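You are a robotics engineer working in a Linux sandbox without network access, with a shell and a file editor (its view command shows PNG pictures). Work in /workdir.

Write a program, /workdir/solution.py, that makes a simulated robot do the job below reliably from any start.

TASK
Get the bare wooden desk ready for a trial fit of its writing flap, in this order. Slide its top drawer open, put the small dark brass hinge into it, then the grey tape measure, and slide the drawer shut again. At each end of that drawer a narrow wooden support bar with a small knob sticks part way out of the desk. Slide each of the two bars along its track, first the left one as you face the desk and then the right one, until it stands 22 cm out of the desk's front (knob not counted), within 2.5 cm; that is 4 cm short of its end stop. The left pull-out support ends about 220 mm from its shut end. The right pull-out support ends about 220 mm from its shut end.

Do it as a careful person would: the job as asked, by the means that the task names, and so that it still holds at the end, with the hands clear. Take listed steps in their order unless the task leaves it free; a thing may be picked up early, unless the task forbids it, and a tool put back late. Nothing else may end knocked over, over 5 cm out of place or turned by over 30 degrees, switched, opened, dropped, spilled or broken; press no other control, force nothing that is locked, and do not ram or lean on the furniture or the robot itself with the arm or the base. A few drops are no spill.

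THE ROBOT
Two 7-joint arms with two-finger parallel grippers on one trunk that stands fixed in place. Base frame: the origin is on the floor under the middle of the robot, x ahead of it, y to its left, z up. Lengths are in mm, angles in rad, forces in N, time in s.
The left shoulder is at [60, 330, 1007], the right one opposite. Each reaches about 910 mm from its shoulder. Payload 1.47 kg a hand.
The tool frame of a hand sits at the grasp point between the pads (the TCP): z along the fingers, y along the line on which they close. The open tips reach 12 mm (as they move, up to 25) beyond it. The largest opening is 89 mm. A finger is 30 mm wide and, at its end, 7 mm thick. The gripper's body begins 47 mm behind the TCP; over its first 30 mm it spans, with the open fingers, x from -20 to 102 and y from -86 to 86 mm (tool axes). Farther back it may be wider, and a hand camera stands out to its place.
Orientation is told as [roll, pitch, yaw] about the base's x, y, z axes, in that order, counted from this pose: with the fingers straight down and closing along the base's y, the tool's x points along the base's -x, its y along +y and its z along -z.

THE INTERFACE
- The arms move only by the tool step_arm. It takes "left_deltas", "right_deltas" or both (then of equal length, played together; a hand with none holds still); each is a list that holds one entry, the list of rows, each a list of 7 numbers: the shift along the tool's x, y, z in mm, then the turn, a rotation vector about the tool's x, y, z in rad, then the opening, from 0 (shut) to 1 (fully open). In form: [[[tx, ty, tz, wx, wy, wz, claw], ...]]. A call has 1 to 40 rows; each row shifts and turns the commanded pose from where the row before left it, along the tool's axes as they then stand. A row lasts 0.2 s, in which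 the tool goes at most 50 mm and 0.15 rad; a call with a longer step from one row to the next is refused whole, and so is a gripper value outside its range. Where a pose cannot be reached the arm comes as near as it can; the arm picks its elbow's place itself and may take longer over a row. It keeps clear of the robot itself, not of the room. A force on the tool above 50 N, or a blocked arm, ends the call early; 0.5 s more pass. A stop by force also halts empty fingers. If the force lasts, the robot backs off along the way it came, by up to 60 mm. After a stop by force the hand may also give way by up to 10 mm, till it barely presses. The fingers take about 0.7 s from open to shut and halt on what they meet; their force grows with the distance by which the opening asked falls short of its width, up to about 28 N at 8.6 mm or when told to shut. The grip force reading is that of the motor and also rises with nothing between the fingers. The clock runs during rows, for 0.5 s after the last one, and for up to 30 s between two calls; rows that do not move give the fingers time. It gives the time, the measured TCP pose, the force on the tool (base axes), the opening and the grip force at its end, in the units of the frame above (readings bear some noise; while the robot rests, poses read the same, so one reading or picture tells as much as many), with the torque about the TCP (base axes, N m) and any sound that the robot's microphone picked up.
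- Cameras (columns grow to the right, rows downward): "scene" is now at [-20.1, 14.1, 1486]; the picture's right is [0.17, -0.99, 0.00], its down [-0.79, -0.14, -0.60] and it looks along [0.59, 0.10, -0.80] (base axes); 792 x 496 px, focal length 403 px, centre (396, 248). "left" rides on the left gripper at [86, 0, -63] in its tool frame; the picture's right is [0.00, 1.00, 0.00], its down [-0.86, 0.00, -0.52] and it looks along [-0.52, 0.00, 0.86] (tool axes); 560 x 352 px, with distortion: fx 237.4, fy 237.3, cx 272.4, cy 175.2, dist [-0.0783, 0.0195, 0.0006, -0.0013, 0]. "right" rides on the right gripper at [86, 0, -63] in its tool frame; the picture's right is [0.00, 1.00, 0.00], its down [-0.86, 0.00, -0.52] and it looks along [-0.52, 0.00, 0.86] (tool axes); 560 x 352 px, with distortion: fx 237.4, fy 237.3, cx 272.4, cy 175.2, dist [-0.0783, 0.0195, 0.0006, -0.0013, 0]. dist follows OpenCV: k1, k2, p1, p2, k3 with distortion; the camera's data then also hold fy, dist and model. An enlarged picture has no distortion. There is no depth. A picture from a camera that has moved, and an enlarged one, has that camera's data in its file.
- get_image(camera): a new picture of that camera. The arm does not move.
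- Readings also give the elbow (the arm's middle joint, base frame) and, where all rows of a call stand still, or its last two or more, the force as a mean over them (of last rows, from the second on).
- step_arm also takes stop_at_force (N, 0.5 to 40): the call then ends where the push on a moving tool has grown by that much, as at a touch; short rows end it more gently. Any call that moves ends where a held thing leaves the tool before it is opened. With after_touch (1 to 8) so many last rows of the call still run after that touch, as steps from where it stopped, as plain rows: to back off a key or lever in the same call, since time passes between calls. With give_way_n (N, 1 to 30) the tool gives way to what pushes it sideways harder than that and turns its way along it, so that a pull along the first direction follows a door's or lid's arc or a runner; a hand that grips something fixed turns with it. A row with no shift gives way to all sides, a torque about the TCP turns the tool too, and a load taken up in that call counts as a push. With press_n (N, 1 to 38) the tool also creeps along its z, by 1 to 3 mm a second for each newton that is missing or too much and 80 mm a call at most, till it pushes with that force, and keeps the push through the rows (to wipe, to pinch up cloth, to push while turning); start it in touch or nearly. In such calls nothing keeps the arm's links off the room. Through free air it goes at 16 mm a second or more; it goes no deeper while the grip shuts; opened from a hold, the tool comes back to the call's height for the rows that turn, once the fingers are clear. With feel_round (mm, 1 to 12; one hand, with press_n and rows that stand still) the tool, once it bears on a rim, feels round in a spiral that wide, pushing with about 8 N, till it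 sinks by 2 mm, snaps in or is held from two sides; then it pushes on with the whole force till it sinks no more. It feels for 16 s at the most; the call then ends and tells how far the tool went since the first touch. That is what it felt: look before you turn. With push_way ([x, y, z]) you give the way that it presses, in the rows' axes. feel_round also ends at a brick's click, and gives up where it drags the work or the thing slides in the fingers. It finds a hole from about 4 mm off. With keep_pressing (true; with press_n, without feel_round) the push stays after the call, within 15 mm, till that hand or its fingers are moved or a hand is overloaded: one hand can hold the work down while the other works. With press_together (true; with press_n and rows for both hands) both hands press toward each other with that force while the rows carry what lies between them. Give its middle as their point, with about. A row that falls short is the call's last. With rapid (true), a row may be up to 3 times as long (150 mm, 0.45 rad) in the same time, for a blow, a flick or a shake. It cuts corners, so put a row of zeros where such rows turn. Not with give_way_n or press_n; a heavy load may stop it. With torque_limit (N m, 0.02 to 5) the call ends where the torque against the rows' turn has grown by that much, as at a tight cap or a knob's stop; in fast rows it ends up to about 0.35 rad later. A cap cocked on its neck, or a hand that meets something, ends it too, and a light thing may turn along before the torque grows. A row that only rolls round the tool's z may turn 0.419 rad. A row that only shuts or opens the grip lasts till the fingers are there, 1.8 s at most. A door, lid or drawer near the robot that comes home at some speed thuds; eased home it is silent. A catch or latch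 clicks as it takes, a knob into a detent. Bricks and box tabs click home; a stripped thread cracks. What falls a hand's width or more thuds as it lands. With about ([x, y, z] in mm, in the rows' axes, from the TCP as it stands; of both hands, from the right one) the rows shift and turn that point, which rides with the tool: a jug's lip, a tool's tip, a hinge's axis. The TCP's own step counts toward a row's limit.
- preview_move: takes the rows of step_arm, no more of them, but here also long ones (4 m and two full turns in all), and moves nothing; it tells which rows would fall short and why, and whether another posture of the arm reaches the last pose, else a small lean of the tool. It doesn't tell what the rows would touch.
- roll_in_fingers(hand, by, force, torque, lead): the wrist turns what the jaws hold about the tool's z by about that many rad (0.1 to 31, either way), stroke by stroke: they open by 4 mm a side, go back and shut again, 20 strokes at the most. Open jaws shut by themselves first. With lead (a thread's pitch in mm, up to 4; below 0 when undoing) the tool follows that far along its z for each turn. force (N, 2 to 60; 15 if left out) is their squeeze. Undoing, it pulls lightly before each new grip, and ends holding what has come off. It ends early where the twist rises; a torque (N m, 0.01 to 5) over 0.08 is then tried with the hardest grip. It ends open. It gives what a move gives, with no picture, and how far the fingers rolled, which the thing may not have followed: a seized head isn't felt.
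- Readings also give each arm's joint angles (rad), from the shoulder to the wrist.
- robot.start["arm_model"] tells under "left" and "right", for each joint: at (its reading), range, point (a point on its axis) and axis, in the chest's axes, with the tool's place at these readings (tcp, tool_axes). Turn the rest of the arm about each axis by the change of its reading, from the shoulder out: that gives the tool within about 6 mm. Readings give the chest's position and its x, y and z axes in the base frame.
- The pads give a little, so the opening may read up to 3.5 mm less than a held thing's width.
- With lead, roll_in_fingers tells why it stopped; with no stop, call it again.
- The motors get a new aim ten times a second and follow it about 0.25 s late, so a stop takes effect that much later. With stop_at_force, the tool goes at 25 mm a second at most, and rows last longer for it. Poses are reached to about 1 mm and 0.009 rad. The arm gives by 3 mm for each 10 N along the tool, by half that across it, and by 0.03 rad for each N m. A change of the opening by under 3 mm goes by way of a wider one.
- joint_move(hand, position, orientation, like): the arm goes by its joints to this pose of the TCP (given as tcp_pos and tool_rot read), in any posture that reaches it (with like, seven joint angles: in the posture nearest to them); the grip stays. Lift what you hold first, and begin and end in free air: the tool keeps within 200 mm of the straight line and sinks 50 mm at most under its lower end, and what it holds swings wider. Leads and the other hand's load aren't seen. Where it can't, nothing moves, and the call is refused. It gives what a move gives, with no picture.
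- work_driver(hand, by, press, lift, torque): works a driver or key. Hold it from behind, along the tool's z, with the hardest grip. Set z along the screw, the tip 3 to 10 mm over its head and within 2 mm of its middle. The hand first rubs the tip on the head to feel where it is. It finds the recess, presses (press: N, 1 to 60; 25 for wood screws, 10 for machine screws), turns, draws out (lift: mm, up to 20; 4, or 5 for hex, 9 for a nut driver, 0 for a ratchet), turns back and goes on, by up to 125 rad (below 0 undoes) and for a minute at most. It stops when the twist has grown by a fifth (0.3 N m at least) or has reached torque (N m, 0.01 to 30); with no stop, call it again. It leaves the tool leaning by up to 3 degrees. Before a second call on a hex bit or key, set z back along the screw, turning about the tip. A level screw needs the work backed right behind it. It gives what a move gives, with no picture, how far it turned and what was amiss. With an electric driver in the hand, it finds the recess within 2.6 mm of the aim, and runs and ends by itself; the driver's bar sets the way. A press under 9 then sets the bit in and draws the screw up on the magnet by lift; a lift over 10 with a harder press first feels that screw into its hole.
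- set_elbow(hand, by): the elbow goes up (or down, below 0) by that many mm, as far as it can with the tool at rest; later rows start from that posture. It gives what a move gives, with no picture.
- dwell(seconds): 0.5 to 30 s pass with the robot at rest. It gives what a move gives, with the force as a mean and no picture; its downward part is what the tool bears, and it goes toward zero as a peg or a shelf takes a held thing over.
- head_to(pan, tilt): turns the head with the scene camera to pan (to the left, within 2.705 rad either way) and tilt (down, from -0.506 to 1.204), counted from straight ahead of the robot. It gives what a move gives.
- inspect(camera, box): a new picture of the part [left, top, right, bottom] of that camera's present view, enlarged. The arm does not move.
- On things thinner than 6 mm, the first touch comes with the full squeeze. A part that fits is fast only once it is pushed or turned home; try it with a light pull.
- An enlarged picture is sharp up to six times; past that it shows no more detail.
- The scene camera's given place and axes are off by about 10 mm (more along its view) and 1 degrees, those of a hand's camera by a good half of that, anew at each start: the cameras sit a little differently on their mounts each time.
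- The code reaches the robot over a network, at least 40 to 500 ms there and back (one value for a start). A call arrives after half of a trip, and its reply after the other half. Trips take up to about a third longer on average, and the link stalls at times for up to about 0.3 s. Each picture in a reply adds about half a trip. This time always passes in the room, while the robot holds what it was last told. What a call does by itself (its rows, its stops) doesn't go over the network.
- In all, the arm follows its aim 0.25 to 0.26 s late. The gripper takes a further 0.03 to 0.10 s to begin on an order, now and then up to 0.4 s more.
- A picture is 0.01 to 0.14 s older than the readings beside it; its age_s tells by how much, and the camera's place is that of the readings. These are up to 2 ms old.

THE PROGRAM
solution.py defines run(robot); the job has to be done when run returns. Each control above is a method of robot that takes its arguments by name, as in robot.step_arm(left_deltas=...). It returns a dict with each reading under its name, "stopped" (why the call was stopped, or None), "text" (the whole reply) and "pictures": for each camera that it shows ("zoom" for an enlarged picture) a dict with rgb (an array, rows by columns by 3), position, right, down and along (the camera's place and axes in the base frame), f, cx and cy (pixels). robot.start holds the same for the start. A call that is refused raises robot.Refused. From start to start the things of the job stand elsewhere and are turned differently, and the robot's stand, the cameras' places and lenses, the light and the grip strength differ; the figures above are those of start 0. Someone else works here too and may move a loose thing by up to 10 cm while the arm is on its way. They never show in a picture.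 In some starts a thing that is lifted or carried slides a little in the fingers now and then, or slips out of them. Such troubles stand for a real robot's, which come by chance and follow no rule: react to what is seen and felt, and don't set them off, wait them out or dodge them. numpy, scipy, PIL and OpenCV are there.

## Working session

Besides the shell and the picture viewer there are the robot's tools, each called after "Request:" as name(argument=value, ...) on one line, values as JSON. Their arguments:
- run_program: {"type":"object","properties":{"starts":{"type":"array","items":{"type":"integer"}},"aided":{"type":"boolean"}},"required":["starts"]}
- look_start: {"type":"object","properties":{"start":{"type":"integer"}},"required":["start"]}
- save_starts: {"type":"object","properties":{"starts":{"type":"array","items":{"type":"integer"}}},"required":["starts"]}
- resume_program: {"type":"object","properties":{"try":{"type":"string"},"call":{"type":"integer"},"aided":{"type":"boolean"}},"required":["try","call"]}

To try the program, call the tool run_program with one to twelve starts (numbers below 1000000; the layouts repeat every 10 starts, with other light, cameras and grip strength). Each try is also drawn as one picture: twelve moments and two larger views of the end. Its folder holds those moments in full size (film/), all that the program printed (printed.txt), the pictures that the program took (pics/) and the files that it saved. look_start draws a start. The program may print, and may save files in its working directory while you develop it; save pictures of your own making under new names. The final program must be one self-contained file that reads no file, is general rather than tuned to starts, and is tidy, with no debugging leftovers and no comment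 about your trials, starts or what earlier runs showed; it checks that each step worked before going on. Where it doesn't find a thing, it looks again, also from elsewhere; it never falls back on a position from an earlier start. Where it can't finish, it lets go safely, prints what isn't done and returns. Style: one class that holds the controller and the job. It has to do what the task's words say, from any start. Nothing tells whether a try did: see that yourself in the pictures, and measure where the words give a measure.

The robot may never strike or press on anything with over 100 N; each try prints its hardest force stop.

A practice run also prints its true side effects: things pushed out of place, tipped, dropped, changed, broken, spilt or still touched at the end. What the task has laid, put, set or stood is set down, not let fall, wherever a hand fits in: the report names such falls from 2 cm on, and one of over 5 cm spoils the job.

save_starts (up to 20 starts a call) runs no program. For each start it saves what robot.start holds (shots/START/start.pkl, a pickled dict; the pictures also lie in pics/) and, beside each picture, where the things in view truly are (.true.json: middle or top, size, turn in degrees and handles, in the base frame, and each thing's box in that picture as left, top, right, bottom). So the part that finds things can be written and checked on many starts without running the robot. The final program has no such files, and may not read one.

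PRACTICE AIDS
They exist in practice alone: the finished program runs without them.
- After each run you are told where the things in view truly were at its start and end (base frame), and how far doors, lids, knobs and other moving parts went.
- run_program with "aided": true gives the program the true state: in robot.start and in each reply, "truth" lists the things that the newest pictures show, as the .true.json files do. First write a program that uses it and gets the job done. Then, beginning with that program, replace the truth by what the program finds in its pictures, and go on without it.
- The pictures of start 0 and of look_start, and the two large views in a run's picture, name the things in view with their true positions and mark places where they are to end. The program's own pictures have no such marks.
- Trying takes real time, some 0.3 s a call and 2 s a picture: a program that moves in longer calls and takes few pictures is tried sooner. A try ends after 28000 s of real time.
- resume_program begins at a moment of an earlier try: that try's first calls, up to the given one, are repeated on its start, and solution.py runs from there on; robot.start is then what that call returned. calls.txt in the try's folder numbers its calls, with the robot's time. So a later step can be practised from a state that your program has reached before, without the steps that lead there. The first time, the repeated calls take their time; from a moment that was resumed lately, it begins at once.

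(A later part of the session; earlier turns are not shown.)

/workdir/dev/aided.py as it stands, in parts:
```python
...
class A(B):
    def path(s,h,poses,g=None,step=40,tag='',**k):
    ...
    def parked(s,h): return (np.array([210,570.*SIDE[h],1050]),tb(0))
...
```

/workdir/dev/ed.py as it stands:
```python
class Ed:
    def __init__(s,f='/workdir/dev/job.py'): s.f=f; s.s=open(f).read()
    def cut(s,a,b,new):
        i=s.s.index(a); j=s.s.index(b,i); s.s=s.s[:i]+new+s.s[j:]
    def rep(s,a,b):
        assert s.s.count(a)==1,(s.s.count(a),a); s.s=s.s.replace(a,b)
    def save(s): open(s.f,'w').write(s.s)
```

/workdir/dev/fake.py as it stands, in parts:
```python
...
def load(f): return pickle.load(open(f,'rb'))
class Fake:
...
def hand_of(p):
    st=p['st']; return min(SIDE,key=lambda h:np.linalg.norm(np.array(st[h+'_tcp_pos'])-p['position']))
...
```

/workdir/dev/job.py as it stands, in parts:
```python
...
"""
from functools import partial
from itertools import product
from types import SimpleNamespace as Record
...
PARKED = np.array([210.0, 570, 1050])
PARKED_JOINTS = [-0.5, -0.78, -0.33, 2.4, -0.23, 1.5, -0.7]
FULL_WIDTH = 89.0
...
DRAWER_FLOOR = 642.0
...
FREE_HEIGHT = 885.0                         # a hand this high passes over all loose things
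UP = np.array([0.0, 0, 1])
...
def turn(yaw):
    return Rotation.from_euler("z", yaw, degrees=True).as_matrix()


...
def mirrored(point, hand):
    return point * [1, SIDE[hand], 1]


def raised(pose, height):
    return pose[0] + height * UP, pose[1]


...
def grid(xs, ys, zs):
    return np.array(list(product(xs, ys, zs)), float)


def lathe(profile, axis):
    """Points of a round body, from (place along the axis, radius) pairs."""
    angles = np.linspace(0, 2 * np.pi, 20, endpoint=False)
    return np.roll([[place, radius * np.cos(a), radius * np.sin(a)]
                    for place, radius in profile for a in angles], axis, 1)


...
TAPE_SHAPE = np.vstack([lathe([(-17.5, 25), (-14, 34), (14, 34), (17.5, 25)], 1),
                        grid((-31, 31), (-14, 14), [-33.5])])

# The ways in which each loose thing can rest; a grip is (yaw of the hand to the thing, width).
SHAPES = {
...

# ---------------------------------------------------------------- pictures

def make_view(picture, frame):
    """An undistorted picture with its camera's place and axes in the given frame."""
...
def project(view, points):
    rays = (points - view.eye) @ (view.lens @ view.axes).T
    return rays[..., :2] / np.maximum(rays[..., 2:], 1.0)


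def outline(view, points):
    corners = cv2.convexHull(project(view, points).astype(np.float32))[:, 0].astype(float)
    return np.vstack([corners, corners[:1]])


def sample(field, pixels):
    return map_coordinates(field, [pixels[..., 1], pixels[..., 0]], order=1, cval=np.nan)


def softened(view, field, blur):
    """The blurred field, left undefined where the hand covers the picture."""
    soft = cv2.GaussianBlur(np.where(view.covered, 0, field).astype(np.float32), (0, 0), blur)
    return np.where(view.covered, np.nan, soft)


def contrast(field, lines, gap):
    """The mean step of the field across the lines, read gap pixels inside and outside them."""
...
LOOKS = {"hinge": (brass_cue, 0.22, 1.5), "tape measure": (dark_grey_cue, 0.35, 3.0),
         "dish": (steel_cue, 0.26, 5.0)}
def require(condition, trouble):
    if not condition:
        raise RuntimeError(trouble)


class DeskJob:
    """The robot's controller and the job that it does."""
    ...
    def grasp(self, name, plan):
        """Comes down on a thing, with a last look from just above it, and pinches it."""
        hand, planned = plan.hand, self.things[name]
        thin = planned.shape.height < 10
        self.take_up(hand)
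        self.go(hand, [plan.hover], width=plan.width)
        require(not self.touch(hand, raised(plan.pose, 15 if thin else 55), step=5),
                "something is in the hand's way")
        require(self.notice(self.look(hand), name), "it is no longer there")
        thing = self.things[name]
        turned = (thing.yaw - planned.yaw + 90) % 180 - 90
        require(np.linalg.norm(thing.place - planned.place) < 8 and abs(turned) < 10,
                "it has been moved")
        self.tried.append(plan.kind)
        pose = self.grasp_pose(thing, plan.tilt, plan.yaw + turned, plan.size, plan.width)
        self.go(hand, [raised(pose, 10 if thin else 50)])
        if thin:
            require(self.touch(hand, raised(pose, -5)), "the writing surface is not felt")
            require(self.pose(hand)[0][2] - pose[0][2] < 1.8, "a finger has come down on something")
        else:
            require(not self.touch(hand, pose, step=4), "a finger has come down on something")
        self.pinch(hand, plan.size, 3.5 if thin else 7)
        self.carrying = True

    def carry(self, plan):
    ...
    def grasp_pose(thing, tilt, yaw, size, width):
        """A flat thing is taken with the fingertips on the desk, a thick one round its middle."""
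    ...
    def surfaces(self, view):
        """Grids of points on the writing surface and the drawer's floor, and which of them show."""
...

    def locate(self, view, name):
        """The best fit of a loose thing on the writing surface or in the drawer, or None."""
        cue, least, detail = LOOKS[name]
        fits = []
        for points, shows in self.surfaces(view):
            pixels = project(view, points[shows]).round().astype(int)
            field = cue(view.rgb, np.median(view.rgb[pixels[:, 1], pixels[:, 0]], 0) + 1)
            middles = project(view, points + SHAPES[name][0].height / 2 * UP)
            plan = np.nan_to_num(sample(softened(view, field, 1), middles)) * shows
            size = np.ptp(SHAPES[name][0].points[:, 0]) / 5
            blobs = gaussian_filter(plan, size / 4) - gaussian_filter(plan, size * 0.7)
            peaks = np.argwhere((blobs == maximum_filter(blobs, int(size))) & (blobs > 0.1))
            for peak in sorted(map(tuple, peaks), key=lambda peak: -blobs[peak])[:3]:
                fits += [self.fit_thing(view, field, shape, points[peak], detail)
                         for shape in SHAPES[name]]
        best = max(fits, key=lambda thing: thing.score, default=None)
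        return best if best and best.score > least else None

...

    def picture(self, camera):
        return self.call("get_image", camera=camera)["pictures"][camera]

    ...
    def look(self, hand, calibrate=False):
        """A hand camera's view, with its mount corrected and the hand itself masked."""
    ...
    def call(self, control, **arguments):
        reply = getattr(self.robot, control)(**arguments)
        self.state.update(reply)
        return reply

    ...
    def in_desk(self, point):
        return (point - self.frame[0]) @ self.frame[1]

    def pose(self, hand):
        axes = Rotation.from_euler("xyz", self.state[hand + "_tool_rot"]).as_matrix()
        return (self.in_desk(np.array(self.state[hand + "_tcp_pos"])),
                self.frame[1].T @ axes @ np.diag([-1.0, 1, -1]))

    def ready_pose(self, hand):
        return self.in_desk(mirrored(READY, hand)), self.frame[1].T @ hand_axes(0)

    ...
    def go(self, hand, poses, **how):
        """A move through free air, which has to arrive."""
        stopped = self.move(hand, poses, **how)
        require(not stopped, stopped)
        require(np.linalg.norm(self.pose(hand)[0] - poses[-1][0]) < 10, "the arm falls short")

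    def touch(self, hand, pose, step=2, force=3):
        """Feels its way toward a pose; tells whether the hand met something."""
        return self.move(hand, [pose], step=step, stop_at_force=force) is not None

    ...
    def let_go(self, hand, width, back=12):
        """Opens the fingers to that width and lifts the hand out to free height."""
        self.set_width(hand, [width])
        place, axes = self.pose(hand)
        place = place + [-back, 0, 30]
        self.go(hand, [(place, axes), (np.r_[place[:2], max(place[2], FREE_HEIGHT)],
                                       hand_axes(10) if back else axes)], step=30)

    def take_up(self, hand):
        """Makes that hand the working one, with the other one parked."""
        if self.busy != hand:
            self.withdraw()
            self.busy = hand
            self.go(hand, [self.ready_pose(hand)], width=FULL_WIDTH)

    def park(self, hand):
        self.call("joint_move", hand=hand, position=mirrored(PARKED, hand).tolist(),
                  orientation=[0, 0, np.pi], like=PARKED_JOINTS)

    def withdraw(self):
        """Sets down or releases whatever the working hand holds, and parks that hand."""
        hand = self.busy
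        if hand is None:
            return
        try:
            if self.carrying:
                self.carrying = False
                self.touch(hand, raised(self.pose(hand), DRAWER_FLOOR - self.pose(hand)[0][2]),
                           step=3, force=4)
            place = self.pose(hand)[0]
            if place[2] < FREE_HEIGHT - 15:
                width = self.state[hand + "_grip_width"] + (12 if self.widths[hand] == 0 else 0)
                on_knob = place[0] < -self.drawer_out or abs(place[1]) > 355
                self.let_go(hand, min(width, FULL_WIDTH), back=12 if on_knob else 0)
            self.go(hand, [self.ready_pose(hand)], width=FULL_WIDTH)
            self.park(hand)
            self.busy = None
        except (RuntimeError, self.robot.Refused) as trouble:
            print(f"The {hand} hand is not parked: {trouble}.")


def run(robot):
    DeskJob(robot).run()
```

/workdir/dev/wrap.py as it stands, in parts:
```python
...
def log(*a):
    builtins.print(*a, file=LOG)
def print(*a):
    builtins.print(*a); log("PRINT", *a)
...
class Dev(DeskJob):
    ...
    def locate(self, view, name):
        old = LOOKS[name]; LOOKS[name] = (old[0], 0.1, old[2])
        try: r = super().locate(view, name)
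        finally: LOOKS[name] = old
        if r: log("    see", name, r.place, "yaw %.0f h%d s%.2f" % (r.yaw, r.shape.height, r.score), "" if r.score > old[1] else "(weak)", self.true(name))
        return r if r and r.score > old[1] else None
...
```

```bash
cd /workdir && sed -n 96,104p runs/017_start63/calls.txt | cut -c1-200; grep -l "REFUSED" runs/01[3-7]*/log.txt; cat > solution.py <<'EOF'
import numpy as np
def run(robot):
    print(robot.start["right_joint angles"], robot.start["right_tcp_pos"], robot.start["right_elbow"])
    for k in range(3):
        try:
            r = robot.joint_move(hand="right", position=[210, -570, 1050], orientation=[0, 0, np.pi], like=[-0.5, -0.78, -0.33, 2.4, -0.23, 1.5, -0.7])
            print("ok", r["right_joint angles"], r["time"]); return
        except robot.Refused as e:
            print("refused", e)
    r = robot.step_arm(right_deltas=[[[-120/7, 240/7, 0, 0, 0, 0, 1]]*7])
    print(r["right_joint angles"], r["right_tcp_pos"], r["stopped"])
    try:
        r = robot.joint_move(hand="right", position=[210, -570, 1050], orientation=[0, 0, np.pi], like=[-0.5, -0.78, -0.33, 2.4, -0.23, 1.5, -0.7])
        print("ok", r["right_joint angles"], r["time"]); return
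    except robot.Refused as e:
        print("refused", e)
EOF
```

```text
96 178.3 s step_arm
97 182.0 s step_arm
98 183.3 s step_arm
99 186.0 s step_arm
100 189.1 s step_arm
101 192.3 s step_arm
102 192.4 s get_image
103 196.2 s step_arm
104 197.8 s joint_move
runs/017_start63/log.txt
```

Request:
resume_program(try="017_start63", call=100)

```text
start 63: the program ran to its end; ended at 196 s after 1 calls; force stops 0; side effects: none; picture: runs/018_start63/film.png
truly, at the start (base frame, mm): top desk drawer middle [761.0, -8.0, 670.0], slid to 0.0 (shut 0.0, open 300.0); brass hinge middle [671.0, 82.0, 762.0], turned 180.0 degrees; tape measure middle [680.0, -8.0, 793.0], turned 180.0 degrees; left pull-out support middle [699.0, 380.0, 686.0], slid to 100.0 (shut 0.0, open 260.0); right pull-out support middle [699.0, -396.0, 686.0], slid to 100.0 (shut 0.0, open 260.0); steel parts dish middle [695.0, 242.0, 781.0], turned 180.0 degrees; small wooden knob middle [869.0, 61.0, 770.0], turned 180.0 degrees; dusty shelf board middle [695.0, -208.0, 764.0], turned -89.0 degrees; small wooden knob middle [889.0, 1.0, 770.0], turned 180.0 degrees; small wooden knob middle [868.0, -59.0, 770.0], turned 180.0 degrees
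truly, at the end (base frame, mm): top desk drawer middle [550.0, -8.0, 670.0], slid to 210.4 (shut 0.0, open 300.0); brass hinge middle [483.0, 108.0, 645.0], turned -91.0 degrees; inside of the top desk drawer top [550.0, -8.0, 642.0], turned 180.0 degrees; tape measure middle [661.0, 26.0, 776.0], turned 170.0 degrees; left pull-out support middle [699.0, 380.0, 686.0], slid to 100.0 (shut 0.0, open 260.0); right pull-out support middle [699.0, -396.0, 686.0], slid to 100.0 (shut 0.0, open 260.0)
truly, parts that move: top desk drawer slides from 0 (shut) to 300 (open) mm: 0 at the start, 0 to 210.4 on the way, 210.4 at the end; left pull-out support slides from 0 (shut) to 260 (open) mm: 100 at the start, 100 to 100 on the way, 100 at the end; right pull-out support slides from 0 (shut) to 260 (open) mm: 100 at the start, 100 to 100 on the way, 100 at the end; second desk drawer slides from 0 (shut) to 300 (open) mm: 0 at the start, 0 to 0 on the way, 0 at the end; third desk drawer slides from 0 (shut) to 300 (open) mm: 0 at the start, 0 to 0 on the way, 0 at the end
[-1.958, 1.127, 2.478, 2.382, -0.6, 1.742, 0.733] [324.8, -331.9, 1047.8] [-1.4, -574.0, 1170.3]
ok [-0.483, -0.744, -0.367, 2.381, -0.25, 1.471, -0.733] 196.4
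```

```bash
cd /workdir && cp dev/job.py dev/job_v17.py && python - <<'EOF'
import sys; sys.path.insert(0,'dev')
from ed import Ed
e=Ed()
e.rep('''from functools import partial
''','''from contextlib import suppress
from functools import partial
''')
e.cut('''# The ways in which each loose thing can rest;''','''

# ---------------------------------------------------------------- pictures''','''# The ways in which each loose thing can rest. A grip is (yaw of the hand to the thing, width);
# the turns are those after which the shape is easily mistaken for itself.
SHAPES = {
    "hinge": [Record(points=grid((-21.5, 21.5), (-25, 25), (1, 2)), height=5,
                     grips=((0, 50), (90, 43)), turns=(0, 90))],
    "tape measure": [Record(points=TAPE_SHAPE + 33.5 * UP, height=67,
                            grips=((0, 32), (90, 70)), turns=(0, 90)),
                     Record(points=TAPE_SHAPE[:, [0, 2, 1]] + 17 * UP, height=34,
                            grips=((0, 67), (90, 70)), turns=(0, 90, 180, 270))],
    "dish": [Record(points=lathe([(41, 74), (42, 74)], 2), height=84, grips=(), turns=(0,))],
}
''')
e.cut('''        self.take_up(hand)
        self.go(hand, [plan.hover], width=plan.width)
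''','''        pose = self.grasp_pose(thing, plan.tilt, plan.yaw + turned''','''        self.tried.append(plan.kind)
        self.take_up(hand)
        self.go(hand, [plan.hover], width=plan.width)
        require(not self.touch(hand, raised(plan.pose, 15 if thin else 55), step=5),
                "something is in the hand's way")
        thing = self.locate(self.look(hand), name, planned)
        require(thing, "it is no longer there")
        turned = (thing.yaw - planned.yaw + 90) % 180 - 90
        require(np.linalg.norm(thing.place - planned.place) < 8 and abs(turned) < 10,
                "it is not where it was seen before")
''')
e.cut('''    def locate(self, view, name):''','''    def picture(self, camera):''','''    def locate(self, view, name, known=None):
        """The best fit of a loose thing, or None; a known pose stands unless clearly bettered."""
        cue, least, detail = LOOKS[name]
        fits, again = [], None
        for points, shows in self.surfaces(view):
            pixels = project(view, points[shows]).round().astype(int)
            field = cue(view.rgb, np.median(view.rgb[pixels[:, 1], pixels[:, 0]], 0) + 1)
            middles = project(view, points + SHAPES[name][0].height / 2 * UP)
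            plan = np.nan_to_num(sample(softened(view, field, 1), middles)) * shows
            size = np.ptp(SHAPES[name][0].points[:, 0]) / 5
            blobs = gaussian_filter(plan, size / 4) - gaussian_filter(plan, size * 0.7)
            peaks = np.argwhere((blobs == maximum_filter(blobs, int(size))) & (blobs > 0.1))
            for peak in sorted(map(tuple, peaks), key=lambda peak: -blobs[peak])[:3]:
                fits += [self.fit_thing(view, field, shape, points[peak], detail)
                         for shape in SHAPES[name]]
            if known and known.place[2] == points[0, 0, 2]:
                again = self.fit_thing(view, field, known.shape, known.place, detail, known.yaw)
                fits.append(again)
        return max((thing for thing in fits if thing.score > least), default=None,
                   key=lambda thing: thing.score * (1.3 if thing is again else 1))

    @staticmethod
    def fit_thing(view, field, shape, near, detail, yaw=None):
        """Fits a shape close to a point: at any yaw, or close to the given one."""
        def lines(at):
            return [outline(view, shape.points @ turn(at[2]).T + [at[0], at[1], near[2]])]

        gap = max(1.5, detail * view.lens[0, 0] / np.linalg.norm(near - view.eye))
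        refine = partial(fit, view, field, lines, spread=(2 * detail, 2 * detail, 10))
        starts = [(*near[:2], yaw)]
        if yaw is None:
            around = np.array([-4, 0, 4]) * detail
            yaws = range(0, 180, 15) if len(shape.turns) > 1 else [0]
            rough, _ = refine(grid(near[0] + around, near[1] + around, yaws), gaps=(4 * gap, 2 * gap))
            starts = rough + grid([0], [0], shape.turns)
        at, _ = max((refine([start], gaps=(2 * gap, gap)) for start in starts),
                    key=lambda found: found[1])
        score = contrast(softened(view, field, 0.6 * gap), lines(at), 2 * gap)
        return Record(place=np.r_[at[:2], near[2]], yaw=at[2], shape=shape, score=score)

''')
e.cut('''    def take_up(self, hand):''','''

def run(robot):''','''    def take_up(self, hand):
        """Makes that hand the working one, with the other one parked."""
        if self.busy != hand:
            self.withdraw()
            require(self.busy is None, f"the {self.busy} hand is in the way")
            self.busy = hand
            self.go(hand, [self.ready_pose(hand)], width=FULL_WIDTH)

    def park(self, hand):
        """Brings a hand to the robot's side, if it can in the posture that suits all its work."""
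        place = mirrored(PARKED, hand)
        for _ in range(3):
            with suppress(self.robot.Refused):
                self.call("joint_move", hand=hand, position=place.tolist(),
                          orientation=[0, 0, np.pi], like=PARKED_JOINTS)
                return
        self.go(hand, [(self.in_desk(place), self.ready_pose(hand)[1])])

    def leave(self, hand):
        """Sets down or releases whatever a hand holds, and parks it."""
        if self.carrying:
            self.carrying = False
            self.touch(hand, raised(self.pose(hand), DRAWER_FLOOR - self.pose(hand)[0][2]),
                       step=3, force=4)
        place = self.pose(hand)[0]
        if place[2] < FREE_HEIGHT - 15:
            width = self.state[hand + "_grip_width"] + (12 if self.widths[hand] == 0 else 0)
            on_knob = place[0] < -self.drawer_out or abs(place[1]) > 355
            self.let_go(hand, min(width, FULL_WIDTH), back=12 if on_knob else 0)
        self.go(hand, [self.ready_pose(hand)], width=FULL_WIDTH)
        self.park(hand)
        self.busy = None

    def withdraw(self):
        for _ in range(3):
            try:
                if self.busy:
                    self.leave(self.busy)
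            except (RuntimeError, self.robot.Refused) as trouble:
                print(f"Trying to park the {self.busy} hand: {trouble}.")
''')
e.save()
w=Ed('/workdir/dev/wrap.py')
w.rep('''    def locate(self, view, name):''','''    def locate(self, view, name, known=None):''')
w.rep('''super().locate(view, name)''','''super().locate(view, name, known)''')
w.save()
EOF
cat > v/u7.py <<'EOF'
import sys; sys.path.insert(0,'/workdir/dev')
from fake import *
import re
from multiprocessing import Pool
def setup(f):
    p=load(f); J=DeskJob(Fake(p)); J.frame=p['frame']; J.mounts=p['mounts']; J.drawer_out=p['drawer_out']
    return p,J,J.look(hand_of(p))
def true(J,p,name):
    t=p['truth'][{'hinge':'brass hinge'}.get(name,name)]; y=t['yaw']; c=np.array(t['centre'],float)
    if name=='hinge': c-=10*np.array([np.cos(np.radians(y)),np.sin(np.radians(y)),0])
    return J.in_desk(c),y
def work(a):
    d,n,name=a; out=[]
    p0,J0,v0=setup(f'{d}/p{n-1:02d}.pkl'); known=J0.locate(v0,name)
    if not known: return f'{d} {n} none'
    p,J,v=setup(f'{d}/p{n:02d}.pkl'); g=J.locate(v,name); t=J.locate(v,name,known); c,y=true(J,p,name)
    ok=lambda t,k: t is not None and np.linalg.norm(t.place-k.place)<8 and abs((t.yaw-k.yaw+90)%180-90)<10
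    s=f'{d[5:]} p{n} {name[:4]} h{known.shape.height} known err {np.linalg.norm((known.place-c)[:2]):.1f} dy {(known.yaw-y+45)%90-45:.0f} s{known.score:.2f} | glob {g and g.score or 0:.2f} ok {ok(g,known)} | now s{t and t.score or 0:.2f} ok {ok(t,known)} err {np.linalg.norm((t.place-c)[:2]) if t else -1:.1f} dy {(t.yaw-y+45)%90-45 if t else 0:.0f}'
    rng=np.random.default_rng(n); bad=[]
    for k in range(int(sys.argv[1])):
        r,a=rng.uniform(8,35),rng.uniform(0,6.3)
        kk=Record(**{**vars(known),'place':known.place+[r*np.cos(a),r*np.sin(a),0],'yaw':known.yaw+rng.choice([0,rng.uniform(-90,90)])})
        t=J.locate(v,name,kk)
        if ok(t,kk): bad.append('%.0f/%.0f s%.2f'%(np.linalg.norm((t.place-c)[:2]),(t.yaw-y+90)%180-90,t.score))
    return s+' '+str(bad)
jobs=[]
for d in sys.argv[2:]:
    seen=0
    for l in open(d+'/log.txt'):
        if l.startswith('== put'): name='hinge' if 'hinge' in l else 'tape measure'
        m=re.match(r"  pic (\d+) \w+ \['grasp'",l)
        if m and seen<4: jobs.append((d,int(m[1]),name)); seen+=1
with Pool(2) as P:
    for s in P.imap(work,jobs): print(s,flush=True)
EOF
export OMP_NUM_THREADS=1; time python v/u7.py 4 runs/017_start5? runs/017_start6? runs/016_start4[0-3]
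```

```text
017_start50 p10 hing h5 known err 0.6 dy -1 s0.57 | glob 0.63 ok True | now s0.63 ok True err 0.3 dy -1 []
017_start50 p14 hing h5 known err 0.4 dy 0 s0.57 | glob 0.68 ok True | now s0.68 ok True err 0.8 dy -0 []
017_start50 p18 tape h67 known err 0.6 dy -0 s0.93 | glob 0.87 ok True | now s0.87 ok True err 1.5 dy -0 []
017_start50 p21 tape h34 known err 55.3 dy -2 s0.97 | glob 0.78 ok False | now s0.78 ok False err 1.4 dy 0 []
017_start51 p10 hing h5 known err 0.9 dy -1 s0.62 | glob 0.70 ok True | now s0.70 ok True err 1.1 dy -0 []
017_start51 p14 hing h5 known err 1.7 dy -0 s0.64 | glob 0.61 ok True | now s0.61 ok True err 1.7 dy 0 []
017_start51 p18 tape h67 known err 1.4 dy -0 s0.91 | glob 0.90 ok True | now s0.90 ok True err 2.2 dy -1 []
017_start51 p21 tape h67 known err 1.8 dy 1 s0.91 | glob 0.61 ok False | now s0.59 ok True err 2.3 dy -2 []
017_start52 p10 hing h5 known err 1.3 dy -1 s0.55 | glob 0.64 ok True | now s0.64 ok True err 0.5 dy 0 []
017_start52 p14 hing h5 known err 1.2 dy 0 s0.53 | glob 0.70 ok True | now s0.70 ok True err 1.0 dy 0 []
017_start52 p18 tape h67 known err 0.8 dy 0 s0.91 | glob 0.88 ok True | now s0.88 ok True err 0.7 dy -0 []
017_start52 p21 tape h67 known err 0.4 dy 1 s0.97 | glob 0.79 ok True | now s0.80 ok True err 0.9 dy -0 []
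017_start53 p10 hing h5 known err 0.8 dy 1 s0.38 | glob 0.54 ok True | now s0.54 ok True err 2.2 dy -1 []
017_start53 p14 hing h5 known err 1.5 dy -0 s0.39 | glob 0.61 ok True | now s0.61 ok True err 1.1 dy 1 []
017_start53 p18 tape h67 known err 1.7 dy 0 s0.93 | glob 0.93 ok True | now s0.93 ok True err 1.7 dy 0 []
017_start53 p21 tape h67 known err 1.4 dy 1 s0.93 | glob 0.86 ok True | now s0.86 ok True err 1.1 dy 1 []
017_start55 p10 hing h5 known err 0.7 dy -1 s0.48 | glob 0.55 ok True | now s0.55 ok True err 1.1 dy -0 []
017_start55 p14 hing h5 known err 0.4 dy -0 s0.49 | glob 0.61 ok True | now s0.61 ok True err 0.4 dy -1 []
017_start55 p18 tape h67 known err 0.6 dy 0 s0.93 | glob 0.89 ok True | now s0.90 ok True err 1.1 dy 0 []
017_start55 p21 tape h34 known err 1.3 dy -0 s0.96 | glob 0.95 ok True | now s0.95 ok True err 2.8 dy 0 []
017_start58 p10 hing h5 known err 1.0 dy 0 s0.60 | glob 0.64 ok True | now s0.64 ok True err 0.6 dy 0 []
017_start58 p14 hing h5 known err 1.1 dy 0 s0.57 | glob 0.31 ok False | now s0.45 ok True err 1.9 dy -0 []
017_start58 p18 hing h5 known err 1.5 dy 0 s0.57 | glob 0.31 ok False | now s0.46 ok True err 1.6 dy -0 []
017_start58 p22 hing h5 known err 1.1 dy 0 s0.56 | glob 0.31 ok False | now s0.46 ok True err 1.6 dy -0 []
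017_start60 p10 hing h5 known err 2.5 dy -1 s0.58 | glob 0.66 ok True | now s0.66 ok True err 0.5 dy -0 []
017_start60 p14 hing h5 known err 1.3 dy -1 s0.61 | glob 0.67 ok True | now s0.67 ok True err 1.1 dy -0 []
017_start60 p18 tape h67 known err 2.7 dy 0 s0.94 | glob 0.87 ok True | now s0.88 ok True err 1.5 dy 1 []
017_start60 p21 tape h67 known err 1.8 dy 0 s0.94 | glob 0.87 ok True | now s0.87 ok True err 1.2 dy 0 []
017_start63 p10 hing h5 known err 2.0 dy -1 s0.52 | glob 0.58 ok True | now s0.58 ok True err 0.6 dy 1 []
017_start63 p14 hing h5 known err 1.7 dy 1 s0.58 | glob 0.58 ok True | now s0.58 ok True err 0.7 dy 0 []
017_start63 p18 tape h67 known err 2.8 dy 0 s0.91 | glob 0.88 ok True | now s0.88 ok True err 2.8 dy 0 []
017_start63 p21 tape h34 known err 1.5 dy 2 s0.95 | glob 0.95 ok True | now s0.95 ok True err 2.8 dy 1 []
016_start40 p10 hing h5 known err 0.2 dy -1 s0.56 | glob 0.58 ok True | now s0.59 ok True err 0.3 dy 0 []
016_start40 p14 hing h5 known err 0.4 dy -0 s0.55 | glob 0.64 ok True | now s0.64 ok True err 0.7 dy -1 []
016_start40 p18 tape h67 known err 1.0 dy 1 s0.92 | glob 0.89 ok True | now s0.89 ok True err 1.2 dy 0 []
016_start40 p21 tape h67 known err 0.5 dy -0 s0.96 | glob 0.89 ok True | now s0.89 ok True err 1.0 dy -0 []
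016_start41 p10 hing h5 known err 68.5 dy -26 s0.54 | glob 0.00 ok False | now s0.00 ok False err -1.0 dy 0 []
016_start41 p14 hing h5 known err 1.1 dy 0 s0.58 | glob 0.71 ok True | now s0.71 ok True err 1.0 dy 0 []
016_start41 p18 tape h67 known err 1.4 dy -0 s0.90 | glob 0.91 ok True | now s0.92 ok True err 2.0 dy -0 []
016_start41 p21 tape h67 known err 1.2 dy 0 s0.97 | glob 0.92 ok True | now s0.92 ok True err 1.6 dy 1 []
016_start42 p10 hing h5 known err 1.0 dy -0 s0.54 | glob 0.60 ok True | now s0.60 ok True err 0.9 dy 1 []
016_start42 p16 hing h5 known err 0.5 dy -1 s0.57 | glob 0.62 ok True | now s0.62 ok True err 2.9 dy 0 []
016_start42 p22 tape h67 known err 1.4 dy 0 s0.93 | glob 0.91 ok True | now s0.91 ok True err 2.5 dy 1 []
016_start43 p10 hing h5 known err 2.1 dy -1 s0.54 | glob 0.58 ok True | now s0.58 ok True err 1.4 dy -0 []
016_start43 p14 hing h5 known err 1.2 dy -1 s0.58 | glob 0.61 ok True | now s0.61 ok True err 1.0 dy -0 []
016_start43 p20 tape h67 known err 0.3 dy -0 s0.94 | glob 0.90 ok True | now s0.90 ok True err 1.2 dy -0 []
real	0m35.097s
user	1m5.771s
sys	0m0.777s
```

```bash
cd /workdir && (cat dev/job.py dev/wrap.py dev/shuffle.py; echo "SEED,DRAG,TOPPLE,SECOND,YAWS=2,0,.5,True,(50,130)") > solution.py && python -c "import ast;ast.parse(open('solution.py').read())"
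```

```text
(no output)
```

Request:
run_program(starts=[51,55,58,52,54,56,57,59], aided=true)

```text
start 51: the program ran to its end; ended at 302 s after 158 calls; force stops 0; side effects: none; picture: runs/019_start51/film.png
truly, at the start (base frame, mm): top desk drawer middle [883.0, 150.0, 670.0], slid to 0.0 (shut 0.0, open 300.0); brass hinge middle [793.0, 240.0, 762.0], turned 180.0 degrees; tape measure middle [802.0, 150.0, 793.0], turned 180.0 degrees; left pull-out support middle [821.0, 538.0, 686.0], slid to 100.0 (shut 0.0, open 260.0); right pull-out support middle [821.0, -238.0, 686.0], slid to 100.0 (shut 0.0, open 260.0)
truly, at the end (base frame, mm): top desk drawer middle [883.0, 150.0, 670.0], slid to 0.0 (shut 0.0, open 300.0); left pull-out support middle [704.0, 538.0, 686.0], slid to 217.1 (shut 0.0, open 260.0); right pull-out support middle [700.0, -238.0, 686.0], slid to 220.5 (shut 0.0, open 260.0)
truly, parts that move: top desk drawer slides from 0 (shut) to 300 (open) mm: 0 at the start, 0 to 236.9 on the way, 0 at the end; left pull-out support slides from 0 (shut) to 260 (open) mm: 100 at the start, 100 to 217.1 on the way, 217.1 at the end; right pull-out support slides from 0 (shut) to 260 (open) mm: 100 at the start, 100 to 220.5 on the way, 220.5 at the end; second desk drawer slides from 0 (shut) to 300 (open) mm: 0 at the start, 0 to 0 on the way, 0 at the end; third desk drawer slides from 0 (shut) to 300 (open) mm: 0 at the start, 0 to 0 on the way, 0 at the end
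The left bar stands 219 mm out.
The right bar stands 220 mm out.
The job is done.

start 55: the program ran to its end; ended at 322 s after 157 calls; force stops 0; side effects: none; picture: runs/019_start55/film.png
truly, at the start (base frame, mm): top desk drawer middle [861.0, 299.0, 670.0], slid to 0.0 (shut 0.0, open 300.0); brass hinge middle [770.0, 389.0, 762.0], turned 180.0 degrees; tape measure middle [780.0, 299.0, 793.0], turned -180.0 degrees; left pull-out support middle [799.0, 687.0, 686.0], slid to 100.0 (shut 0.0, open 260.0); right pull-out support middle [799.0, -89.0, 686.0], slid to 100.0 (shut 0.0, open 260.0); steel parts dish middle [795.0, 549.0, 781.0], turned -180.0 degrees; dusty shelf board middle [795.0, 99.0, 764.0], turned -89.0 degrees
truly, at the end (base frame, mm): top desk drawer middle [861.0, 299.0, 670.0], slid to 0.0 (shut 0.0, open 300.0); left pull-out support middle [681.0, 687.0, 686.0], slid to 218.1 (shut 0.0, open 260.0); right pull-out support middle [681.0, -89.0, 686.0], slid to 217.9 (shut 0.0, open 260.0)
truly, parts that move: top desk drawer slides from 0 (shut) to 300 (open) mm: 0 at the start, 0 to 236.2 on the way, 0 at the end; left pull-out support slides from 0 (shut) to 260 (open) mm: 100 at the start, 100 to 218.1 on the way, 218.1 at the end; right pull-out support slides from 0 (shut) to 260 (open) mm: 100 at the start, 100 to 217.9 on the way, 217.9 at the end; second desk drawer slides from 0 (shut) to 300 (open) mm: 0 at the start, 0 to 0 on the way, 0 at the end; third desk drawer slides from 0 (shut) to 300 (open) mm: 0 at the start, 0 to 0 on the way, 0 at the end
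The left bar stands 219 mm out.
The right bar stands 220 mm out.
The job is done.

start 58: the program ran to its end; ended at 373 s after 196 calls; force stops 0; side effects: none; picture: runs/019_start58/film.png
truly, at the start (base frame, mm): top desk drawer middle [826.0, 100.0, 670.0], slid to 0.0 (shut 0.0, open 300.0); brass hinge middle [736.0, 190.0, 762.0], turned 180.0 degrees; tape measure middle [745.0, 100.0, 793.0], turned 180.0 degrees; left pull-out support middle [764.0, 488.0, 686.0], slid to 100.0 (shut 0.0, open 260.0); right pull-out support middle [764.0, -288.0, 686.0], slid to 100.0 (shut 0.0, open 260.0); steel parts dish middle [760.0, 350.0, 781.0], turned 180.0 degrees; dusty shelf board middle [760.0, -100.0, 764.0], turned -89.0 degrees; dyed sample board middle [975.0, 370.0, 1067.0], turned -87.0 degrees
truly, at the end (base frame, mm): top desk drawer middle [826.0, 100.0, 670.0], slid to 0.0 (shut 0.0, open 300.0); left pull-out support middle [646.0, 488.0, 686.0], slid to 218.4 (shut 0.0, open 260.0); right pull-out support middle [645.0, -288.0, 686.0], slid to 218.6 (shut 0.0, open 260.0)
truly, parts that move: top desk drawer slides from 0 (shut) to 300 (open) mm: 0 at the start, 0 to 238.8 on the way, 0 at the end; left pull-out support slides from 0 (shut) to 260 (open) mm: 100 at the start, 100 to 218.4 on the way, 218.4 at the end; right pull-out support slides from 0 (shut) to 260 (open) mm: 100 at the start, 100 to 218.6 on the way, 218.6 at the end; second desk drawer slides from 0 (shut) to 300 (open) mm: 0 at the start, 0 to 0 on the way, 0 at the end; third desk drawer slides from 0 (shut) to 300 (open) mm: 0 at the start, 0 to 0 on the way, 0 at the end
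Trying to put the hinge into the drawer: the grip has missed.
Trying to put the hinge into the drawer: the grip has missed.
The left bar stands 221 mm out.
The right bar stands 220 mm out.
The job is done.

start 52: the program ran to its end; ended at 330 s after 158 calls; force stops 0; side effects: brass hinge was dropped, not set down; brass hinge was let fall 8 cm into its place; picture: runs/019_start52/film.png
truly, at the start (base frame, mm): top desk drawer middle [861.0, 64.0, 670.0], slid to 0.0 (shut 0.0, open 300.0); brass hinge middle [771.0, 154.0, 762.0], turned 180.0 degrees; tape measure middle [780.0, 64.0, 793.0], turned 180.0 degrees; left pull-out support middle [799.0, 452.0, 686.0], slid to 100.0 (shut 0.0, open 260.0); right pull-out support middle [799.0, -324.0, 686.0], slid to 100.0 (shut 0.0, open 260.0); steel parts dish middle [795.0, 314.0, 781.0], turned 180.0 degrees
truly, at the end (base frame, mm): top desk drawer middle [861.0, 64.0, 670.0], slid to 0.0 (shut 0.0, open 300.0); left pull-out support middle [682.0, 452.0, 686.0], slid to 216.9 (shut 0.0, open 260.0); right pull-out support middle [680.0, -324.0, 686.0], slid to 218.2 (shut 0.0, open 260.0)
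truly, parts that move: top desk drawer slides from 0 (shut) to 300 (open) mm: 0 at the start, 0 to 238.1 on the way, 0 at the end; left pull-out support slides from 0 (shut) to 260 (open) mm: 100 at the start, 100 to 216.9 on the way, 216.9 at the end; right pull-out support slides from 0 (shut) to 260 (open) mm: 100 at the start, 100 to 218.2 on the way, 218.2 at the end; second desk drawer slides from 0 (shut) to 300 (open) mm: 0 at the start, 0 to 0 on the way, 0 at the end; third desk drawer slides from 0 (shut) to 300 (open) mm: 0 at the start, 0 to 0 on the way, 0 at the end
Trying to put the hinge into the drawer: it has slipped out of the fingers.
Trying to put the tape measure into the drawer: it has slipped out of the fingers.
The left bar stands 220 mm out.
The right bar stands 221 mm out.
The job is done.

start 54: the program ran to its end; ended at 390 s after 164 calls; force stops 0; side effects: none; picture: runs/019_start54/film.png
truly, at the start (base frame, mm): top desk drawer middle [861.0, -84.0, 670.0], slid to 0.0 (shut 0.0, open 300.0); brass hinge middle [770.0, 6.0, 762.0], turned 180.0 degrees; tape measure middle [780.0, -84.0, 793.0], turned -180.0 degrees; left pull-out support middle [799.0, 304.0, 686.0], slid to 100.0 (shut 0.0, open 260.0); right pull-out support middle [799.0, -472.0, 686.0], slid to 100.0 (shut 0.0, open 260.0); dusty shelf board middle [795.0, -284.0, 764.0], turned -89.0 degrees; steel parts dish middle [795.0, 166.0, 781.0], turned 180.0 degrees
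truly, at the end (base frame, mm): top desk drawer middle [861.0, -84.0, 670.0], slid to 0.0 (shut 0.0, open 300.0); left pull-out support middle [680.0, 304.0, 686.0], slid to 218.9 (shut 0.0, open 260.0); right pull-out support middle [677.0, -472.0, 686.0], slid to 221.4 (shut 0.0, open 260.0)
truly, parts that move: top desk drawer slides from 0 (shut) to 300 (open) mm: 0 at the start, 0 to 235.3 on the way, 0 at the end; left pull-out support slides from 0 (shut) to 260 (open) mm: 100 at the start, 100 to 218.9 on the way, 218.9 at the end; right pull-out support slides from 0 (shut) to 260 (open) mm: 100 at the start, 100 to 221.4 on the way, 221.4 at the end; second desk drawer slides from 0 (shut) to 300 (open) mm: 0 at the start, 0 to 0 on the way, 0 at the end; third desk drawer slides from 0 (shut) to 300 (open) mm: 0 at the start, 0 to 0 on the way, 0 at the end
The left bar stands 221 mm out.
The right bar stands 222 mm out.
The job is done.

start 56: the program ran to its end; ended at 376 s after 176 calls; force stops 0; side effects: none; picture: runs/019_start56/film.png
truly, at the start (base frame, mm): top desk drawer middle [911.0, 222.0, 670.0], slid to 0.0 (shut 0.0, open 300.0); brass hinge middle [820.0, 312.0, 762.0], turned 180.0 degrees; tape measure middle [830.0, 222.0, 793.0], turned -180.0 degrees; left pull-out support middle [849.0, 610.0, 686.0], slid to 100.0 (shut 0.0, open 260.0); right pull-out support middle [849.0, -166.0, 686.0], slid to 100.0 (shut 0.0, open 260.0); steel parts dish middle [845.0, 472.0, 781.0], turned -180.0 degrees
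truly, at the end (base frame, mm): top desk drawer middle [911.0, 222.0, 670.0], slid to 0.0 (shut 0.0, open 300.0); left pull-out support middle [732.0, 610.0, 686.0], slid to 216.7 (shut 0.0, open 260.0); right pull-out support middle [731.0, -166.0, 686.0], slid to 217.8 (shut 0.0, open 260.0)
truly, parts that move: top desk drawer slides from 0 (shut) to 300 (open) mm: 0 at the start, 0 to 239 on the way, 0 at the end; left pull-out support slides from 0 (shut) to 260 (open) mm: 100 at the start, 99.9 to 216.7 on the way, 216.7 at the end; right pull-out support slides from 0 (shut) to 260 (open) mm: 100 at the start, 100 to 217.8 on the way, 217.8 at the end; second desk drawer slides from 0 (shut) to 300 (open) mm: 0 at the start, 0 to 0 on the way, 0 at the end; third desk drawer slides from 0 (shut) to 300 (open) mm: 0 at the start, 0 to 0 on the way, 0 at the end
Trying to put the hinge into the drawer: it has slipped out of the fingers.
Trying to put the hinge into the drawer: it has slipped out of the fingers.
The left bar stands 219 mm out.
The right bar stands 218 mm out.
The job is done.

start 57: the program ran to its end; ended at 333 s after 166 calls; force stops 0; side effects: none; picture: runs/019_start57/film.png
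truly, at the start (base frame, mm): top desk drawer middle [861.0, -69.0, 670.0], slid to 0.0 (shut 0.0, open 300.0); brass hinge middle [771.0, 21.0, 762.0], turned 180.0 degrees; tape measure middle [780.0, -69.0, 793.0], turned 180.0 degrees; left pull-out support middle [799.0, 319.0, 686.0], slid to 100.0 (shut 0.0, open 260.0); right pull-out support middle [799.0, -457.0, 686.0], slid to 100.0 (shut 0.0, open 260.0); dusty shelf board middle [795.0, -269.0, 764.0], turned -89.0 degrees
truly, at the end (base frame, mm): top desk drawer middle [861.0, -69.0, 670.0], slid to 0.0 (shut 0.0, open 300.0); left pull-out support middle [680.0, 319.0, 686.0], slid to 219.0 (shut 0.0, open 260.0); right pull-out support middle [679.0, -457.0, 686.0], slid to 219.7 (shut 0.0, open 260.0)
truly, parts that move: top desk drawer slides from 0 (shut) to 300 (open) mm: 0 at the start, 0 to 237.1 on the way, 0 at the end; left pull-out support slides from 0 (shut) to 260 (open) mm: 100 at the start, 100 to 219 on the way, 219 at the end; right pull-out support slides from 0 (shut) to 260 (open) mm: 100 at the start, 100 to 219.7 on the way, 219.7 at the end; second desk drawer slides from 0 (shut) to 300 (open) mm: 0 at the start, 0 to 0 on the way, 0 at the end; third desk drawer slides from 0 (shut) to 300 (open) mm: 0 at the start, 0 to 0 on the way, 0 at the end
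The left bar stands 221 mm out.
The right bar stands 220 mm out.
The job is done.

start 59: the program ran to its end; ended at 324 s after 158 calls; force stops 0; side effects: none; picture: runs/019_start59/film.png
truly, at the start (base frame, mm): top desk drawer middle [911.0, 298.0, 670.0], slid to 0.0 (shut 0.0, open 300.0); brass hinge middle [821.0, 388.0, 762.0], turned 180.0 degrees; tape measure middle [830.0, 298.0, 793.0], turned 180.0 degrees; left pull-out support middle [849.0, 686.0, 686.0], slid to 100.0 (shut 0.0, open 260.0); right pull-out support middle [849.0, -90.0, 686.0], slid to 100.0 (shut 0.0, open 260.0)
truly, at the end (base frame, mm): top desk drawer middle [910.0, 298.0, 670.0], slid to 0.3 (shut 0.0, open 300.0); left pull-out support middle [731.0, 686.0, 686.0], slid to 218.6 (shut 0.0, open 260.0); right pull-out support middle [730.0, -90.0, 686.0], slid to 218.9 (shut 0.0, open 260.0)
truly, parts that move: top desk drawer slides from 0 (shut) to 300 (open) mm: 0 at the start, 0 to 238.1 on the way, 0.3 at the end; left pull-out support slides from 0 (shut) to 260 (open) mm: 100 at the start, 100 to 218.6 on the way, 218.6 at the end; right pull-out support slides from 0 (shut) to 260 (open) mm: 100 at the start, 100 to 218.9 on the way, 218.9 at the end; second desk drawer slides from 0 (shut) to 300 (open) mm: 0 at the start, 0 to 0 on the way, 0 at the end; third desk drawer slides from 0 (shut) to 300 (open) mm: 0 at the start, 0 to 0 on the way, 0 at the end
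The left bar stands 220 mm out.
The right bar stands 220 mm out.
The job is done.
```

```bash
cd /workdir && python v/brief.py runs/019_start52 runs/019_start56 runs/019_start58 | cut -c1-150; grep -n -B9 -A10 "hinge into the drawer: it has slipped" runs/019_start52/log.txt | cut -c1-200
```

```text
##### runs/019_start52
-- goal [156.4 142.5 760. ] 124 
  p10 G hinge [ 90.1  88.  760. ] yaw 1 h5 s0.66  true [ 90.3  89.5 762. ] 180 tilt 0
    48 t92 grasp/pinch/set_width l [ 84.6  87.6 787.2] tilt 40 yaw 1 w50.1 F [-0.2  0.6  3.4]  
    49 t95 stow/shuffle l [145.5 138.2 883.5] tilt 39 yaw -48 w0.2 F [ 0.   0.5 -1.1] stopped in row 14 (left hand): the held thing left t
PRINT Trying to put the hinge into the drawer: it has slipped out of the fingers.
    plan {cost: 93.1, hand: left, tilt: 30, yaw: -38.9, size: 50, lift: 20}
  p14 G hinge [143.4 130.3 760. ] yaw 141 h5 s0.68  true [144.  130.2 762. ] 141 tilt 0
    65 t130 grasp/pinch/set_width l [142.5 131.7 787.5] tilt 30 yaw -39 w50.1 F [-1.   1.6  3.2]  
  p15   hinge [-78.4 129.3 642. ] yaw 0 h5 s0.73  true [-77.8 129.3 645. ] 180 tilt 0
  p18 G tape [ 89.8  -1.  760. ] yaw -0 h67 s0.89  true [ 89.3  -0.5 793. ] 180 tilt 1
    85 t167 grasp/pinch/set_width l [ 86.5  -1.9 803.8] tilt 30 yaw 0 w32.0 F [ 0.  -0.3  0.3]  
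-- toppled
-- shuffled
    plan {cost: 13.0, hand: left, tilt: 20, yaw: 27.7, size: 67, lift: 20}
  p21 G tape [ 68.8  47.6 760. ] yaw 29 h34 s0.91  true [ 68.3  47.5 776. ] -151 tilt 90
   103 t207 grasp/pinch/set_width l [ 65.8  46.3 786.7] tilt 20 yaw 29 w67.2 F [0.8 0.2 0.3]  
   105 t212 stow/stow/carry l [-97.9  29.3 707.1] tilt 20 yaw 0 w0.0 F [-0.2 -1.  -2.1] stopped in row 12 (left hand): the held thing left
PRINT Trying to put the tape measure into the drawer: it has slipped out of the fingers.
  p22   tape [-146.5    2.4  642. ] yaw 355 h34 s0.18 (weak) true [-150.7    2.3  659. ] 171 tilt 90
  p23   tape [-151.2    2.8  642. ] yaw 355 h34 s0.82  true [-150.7    2.3  659. ] 171 tilt 90
##### runs/019_start56
-- goal [ 59.2  82.9 760. ] 68 
  p10 G hinge [ 90.9  89.9 760. ] yaw -1 h5 s0.59  true [ 89.5  90.7 762. ] 180 tilt 0
    48 t102 grasp/pinch/set_width l [ 90.3  90.7 787.4] tilt 30 yaw -1 w49.7 F [-0.8  0.3  2.9]  
    49 t104 stow/shuffle l [ 86.7  87.4 883.2] tilt 30 yaw 9 w0.0 F [-1.  -1.  -0.5] stopped in row 7 (left hand): the held thing left the
PRINT Trying to put the hinge into the drawer: it has slipped out of the fingers.
    plan {cost: 65.4, hand: left, tilt: 50, yaw: -0.4, size: 50, lift: 20}
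  p14 G hinge [ 89.8  88.  760. ] yaw 1 h5 s0.59  true [ 88.5  88.7 762. ] -180 tilt 0
    65 t136 grasp/pinch/set_width l [ 81.4  88.3 786.2] tilt 50 yaw 1 w49.6 F [0.4 0.2 1.9]  
    67 t138 stow/stow/carry l [ 79.9  88.2 804.7] tilt 50 yaw 1 w0.0 F [-0.2  0.7 -0.5] stopped in row 2 (left hand): the held thing left 
PRINT Trying to put the hinge into the drawer: it has slipped out of the fingers.
    plan {cost: 69.1, hand: left, tilt: 60, yaw: 0.5, size: 50, lift: 20}
  p18 G hinge [ 90.1  88.2 760. ] yaw 1 h5 s0.58  true [ 88.5  88.9 762. ] -179 tilt 0
    85 t174 grasp/pinch/set_width l [ 76.3  90.2 784.4] tilt 60 yaw 1 w50.0 F [-0.8  0.   2.5]  
  p19   hinge [-70.3  82.1 642. ] yaw -1 h5 s0.60  true [-70.5  85.5 645. ] -180 tilt 0
-- goal [ 73.2  29.6 760. ] 52 
  p22 G tape [ 91.6   0.9 760. ] yaw 0 h67 s0.92  true [ 89.6   0.7 793. ] -180 tilt 1
   107 t214 grasp/pinch/set_width l [ 88.1   2.8 802.8] tilt 40 yaw 1 w32.2 F [-1.   1.2 -0.3]  
-- shuffled
    plan {cost: 43.5, hand: left, tilt: 30, yaw: -37.9, size: 70, lift: 20}
  p25 G tape [ 71.7  26.5 760. ] yaw 53 h67 s0.96  true [ 71.6  26.7 793. ] -128 tilt 1
   125 t253 grasp/pinch/set_width l [ 69.3  28.6 802.7] tilt 30 yaw -37 w71.9 F [-0.3 -0.5  0.4]  
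  p26   tape [-75.4 -16.3 642. ] yaw 90 h67 s0.87  true [-77.4 -15.5 676. ] -91 tilt 1
##### runs/019_start58
-- goal [ 46.1 152.1 760. ] 99 
  p10 G hinge [ 89.8  89.1 760. ] yaw 1 h5 s0.59  true [ 90.2  90.  762. ] 180 tilt 0
    49 t88 grasp/pinch/set_width l [ 91.4  88.4 785.4] tilt 12 yaw 1 w49.8 F [-1.4 -0.9  4.1]  
-- shuffled
  p12   hinge [ 45.4 148.5 760. ] yaw 100 h5 s0.30  true [ 45.5 152.8 762. ] -81 tilt 0
    plan {cost: 54.1, hand: left, tilt: 5, yaw: 9.4, size: 43, lift: 20}
  p14 G hinge [ 45.8 151.3 760. ] yaw 99 h5 s0.62  true [ 45.5 152.8 762. ] -81 tilt 0
    69 t125 grasp/pinch/set_width l [ 45.9 151.2 790. ] tilt 5 yaw 10 w0.0 F [-0.6  0.3 10.3]  
PRINT Trying to put the hinge into the drawer: the grip has missed.
    plan {cost: 65.3, hand: left, tilt: 5, yaw: 12.8, size: 43, lift: 20}
  p18 G hinge [ 47.7 152.8 760. ] yaw 103 h5 s0.62  true [ 47.8 152.7 762. ] -77 tilt 0
    87 t157 grasp/pinch/set_width l [ 47.4 151.8 789.9] tilt 5 yaw 13 w0.0 F [1.3 0.  8.8]  
PRINT Trying to put the hinge into the drawer: the grip has missed.
  p20   hinge [ 50.4 148.3 760. ] yaw 104 h5 s0.31  true [ 50.  151.8 762. ] -78 tilt 0
    plan {cost: 67.8, hand: left, tilt: 60, yaw: 11.5, size: 43, lift: 20}
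  p22 G hinge [ 51.6 151.6 760. ] yaw 102 h5 s0.66  true [ 50.  151.8 762. ] -78 tilt 0
   105 t189 grasp/pinch/set_width l [ 38.9 148.8 784.9] tilt 60 yaw 12 w42.9 F [-0.5  0.2  3.2]  
  p23   hinge [-71.9 149.7 642. ] yaw 90 h5 s0.75  true [-72.9 150.7 645. ] -90 tilt 0
-- goal [169.7   5.  760. ] 91 
  p26 G tape [ 89.9  -0.8 760. ] yaw 1 h67 s0.96  true [ 89.4   0.  793. ] 180 tilt 1
   127 t225 grasp/pinch/set_width l [ 89.7   3.9 801.6] tilt 40 yaw -89 w72.1 F [-0.1  0.5 -0.3]  
-- shuffled
    plan {cost: 39.3, hand: left, tilt: 40, yaw: 1.2, size: 70, lift: 20}
  p29 G tape [169.    5.3 760. ] yaw 91 h67 s0.84  true [168.4   5.2 793. ] -89 tilt 1
   145 t260 grasp/pinch/set_width l [165.    5.8 802.3] tilt 40 yaw 1 w72.3 F [0.5 0.8 1.6]  
  p30   tape [-68.6   5.4 642. ] yaw 90 h67 s0.87  true [-70.6   5.7 676. ] -91 tilt 1
76--- goal [156.4 142.5 760. ] 124 
77- 43 t81 stow/shuffle/grasp l [ 85.1  88.5 885.2] tilt 40 yaw -0 w60.6 F [0.2 0.3 0.3]  
78- 44 t86 shuffle/grasp/touch l [ 86.4  88.5 799.4] tilt 40 yaw 0 w60.6 F [-0.3 -0.4 -0.1]  
79-  pic 10 left ['grasp', 'look', 'picture']
80-    see hinge [ 90.1  88.  760. ] yaw 1 h5 s0.66  true [ 90.3  89.5 762. ] 180 tilt 0
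81- 46 t87 stow/shuffle/grasp l [ 85.7  87.6 795.2] tilt 40 yaw 1 w60.6 F [-0.1  0.8  0.8]  
82- 47 t90 shuffle/grasp/touch l [ 84.7  86.9 785.5] tilt 40 yaw 1 w60.6 F [0.4 0.2 0.8] stopped in row 8 (left hand): touch; the commanded pose now lies on th 
83- 48 t92 grasp/pinch/set_width l [ 84.6  87.6 787.2] tilt 40 yaw 1 w50.1 F [-0.2  0.6  3.4]  
84- 49 t95 stow/shuffle l [145.5 138.2 883.5] tilt 39 yaw -48 w0.2 F [ 0.   0.5 -1.1] stopped in row 14 (left hand): the held thing left the tool; the comma 
85:PRINT Trying to put the hinge into the drawer: it has slipped out of the fingers.
86- 50 t98 withdraw/leave l [-362.4  264.1 1046.8] tilt 0 yaw 0 w88.9 F [ 0.2 -0.6  0.9]  
87- 51 t103 withdraw/leave/park l [-481.6  504.8 1049.7] tilt 0 yaw -0 w88.9 F [ 0.  -0.2  0. ]  
88-   frame [690.7  64.6   0. ] yaw -0.04 out 241.2 {'top desk drawer': 238.1, 'left pull-out support': 100.0, 'right pull-out support': 100.0, 'second desk drawer': 0.0, 'third desk drawer': 0.0}
89-== put the hinge into the drawer
90- 52 t106 search/look_down/take_up l [-359.6  265.  1049.8] tilt 0 yaw 0 w88.9 F [-0.2  0.2  0. ]  
91- 53 t110 stow/search/look_down l [ 30.5   2.2 886. ] tilt 40 yaw 0 w88.9 F [-0.2  0.1 -0.7]  
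92-  pic 11 left ['look_down', 'look', 'picture']
93-    fit calibrate [-3.4  6.2  7.3  0.2] 0.84
94-    see hinge [143.1 128.3 760. ] yaw 141 h5 s0.59  true [144.  130.2 762. ] 141 tilt 0
95-    see tape measure [ 88.5  -1.2 760. ] yaw -0 h67 s0.97  true [ 89.3  -0.5 793. ] 180 tilt 1
```

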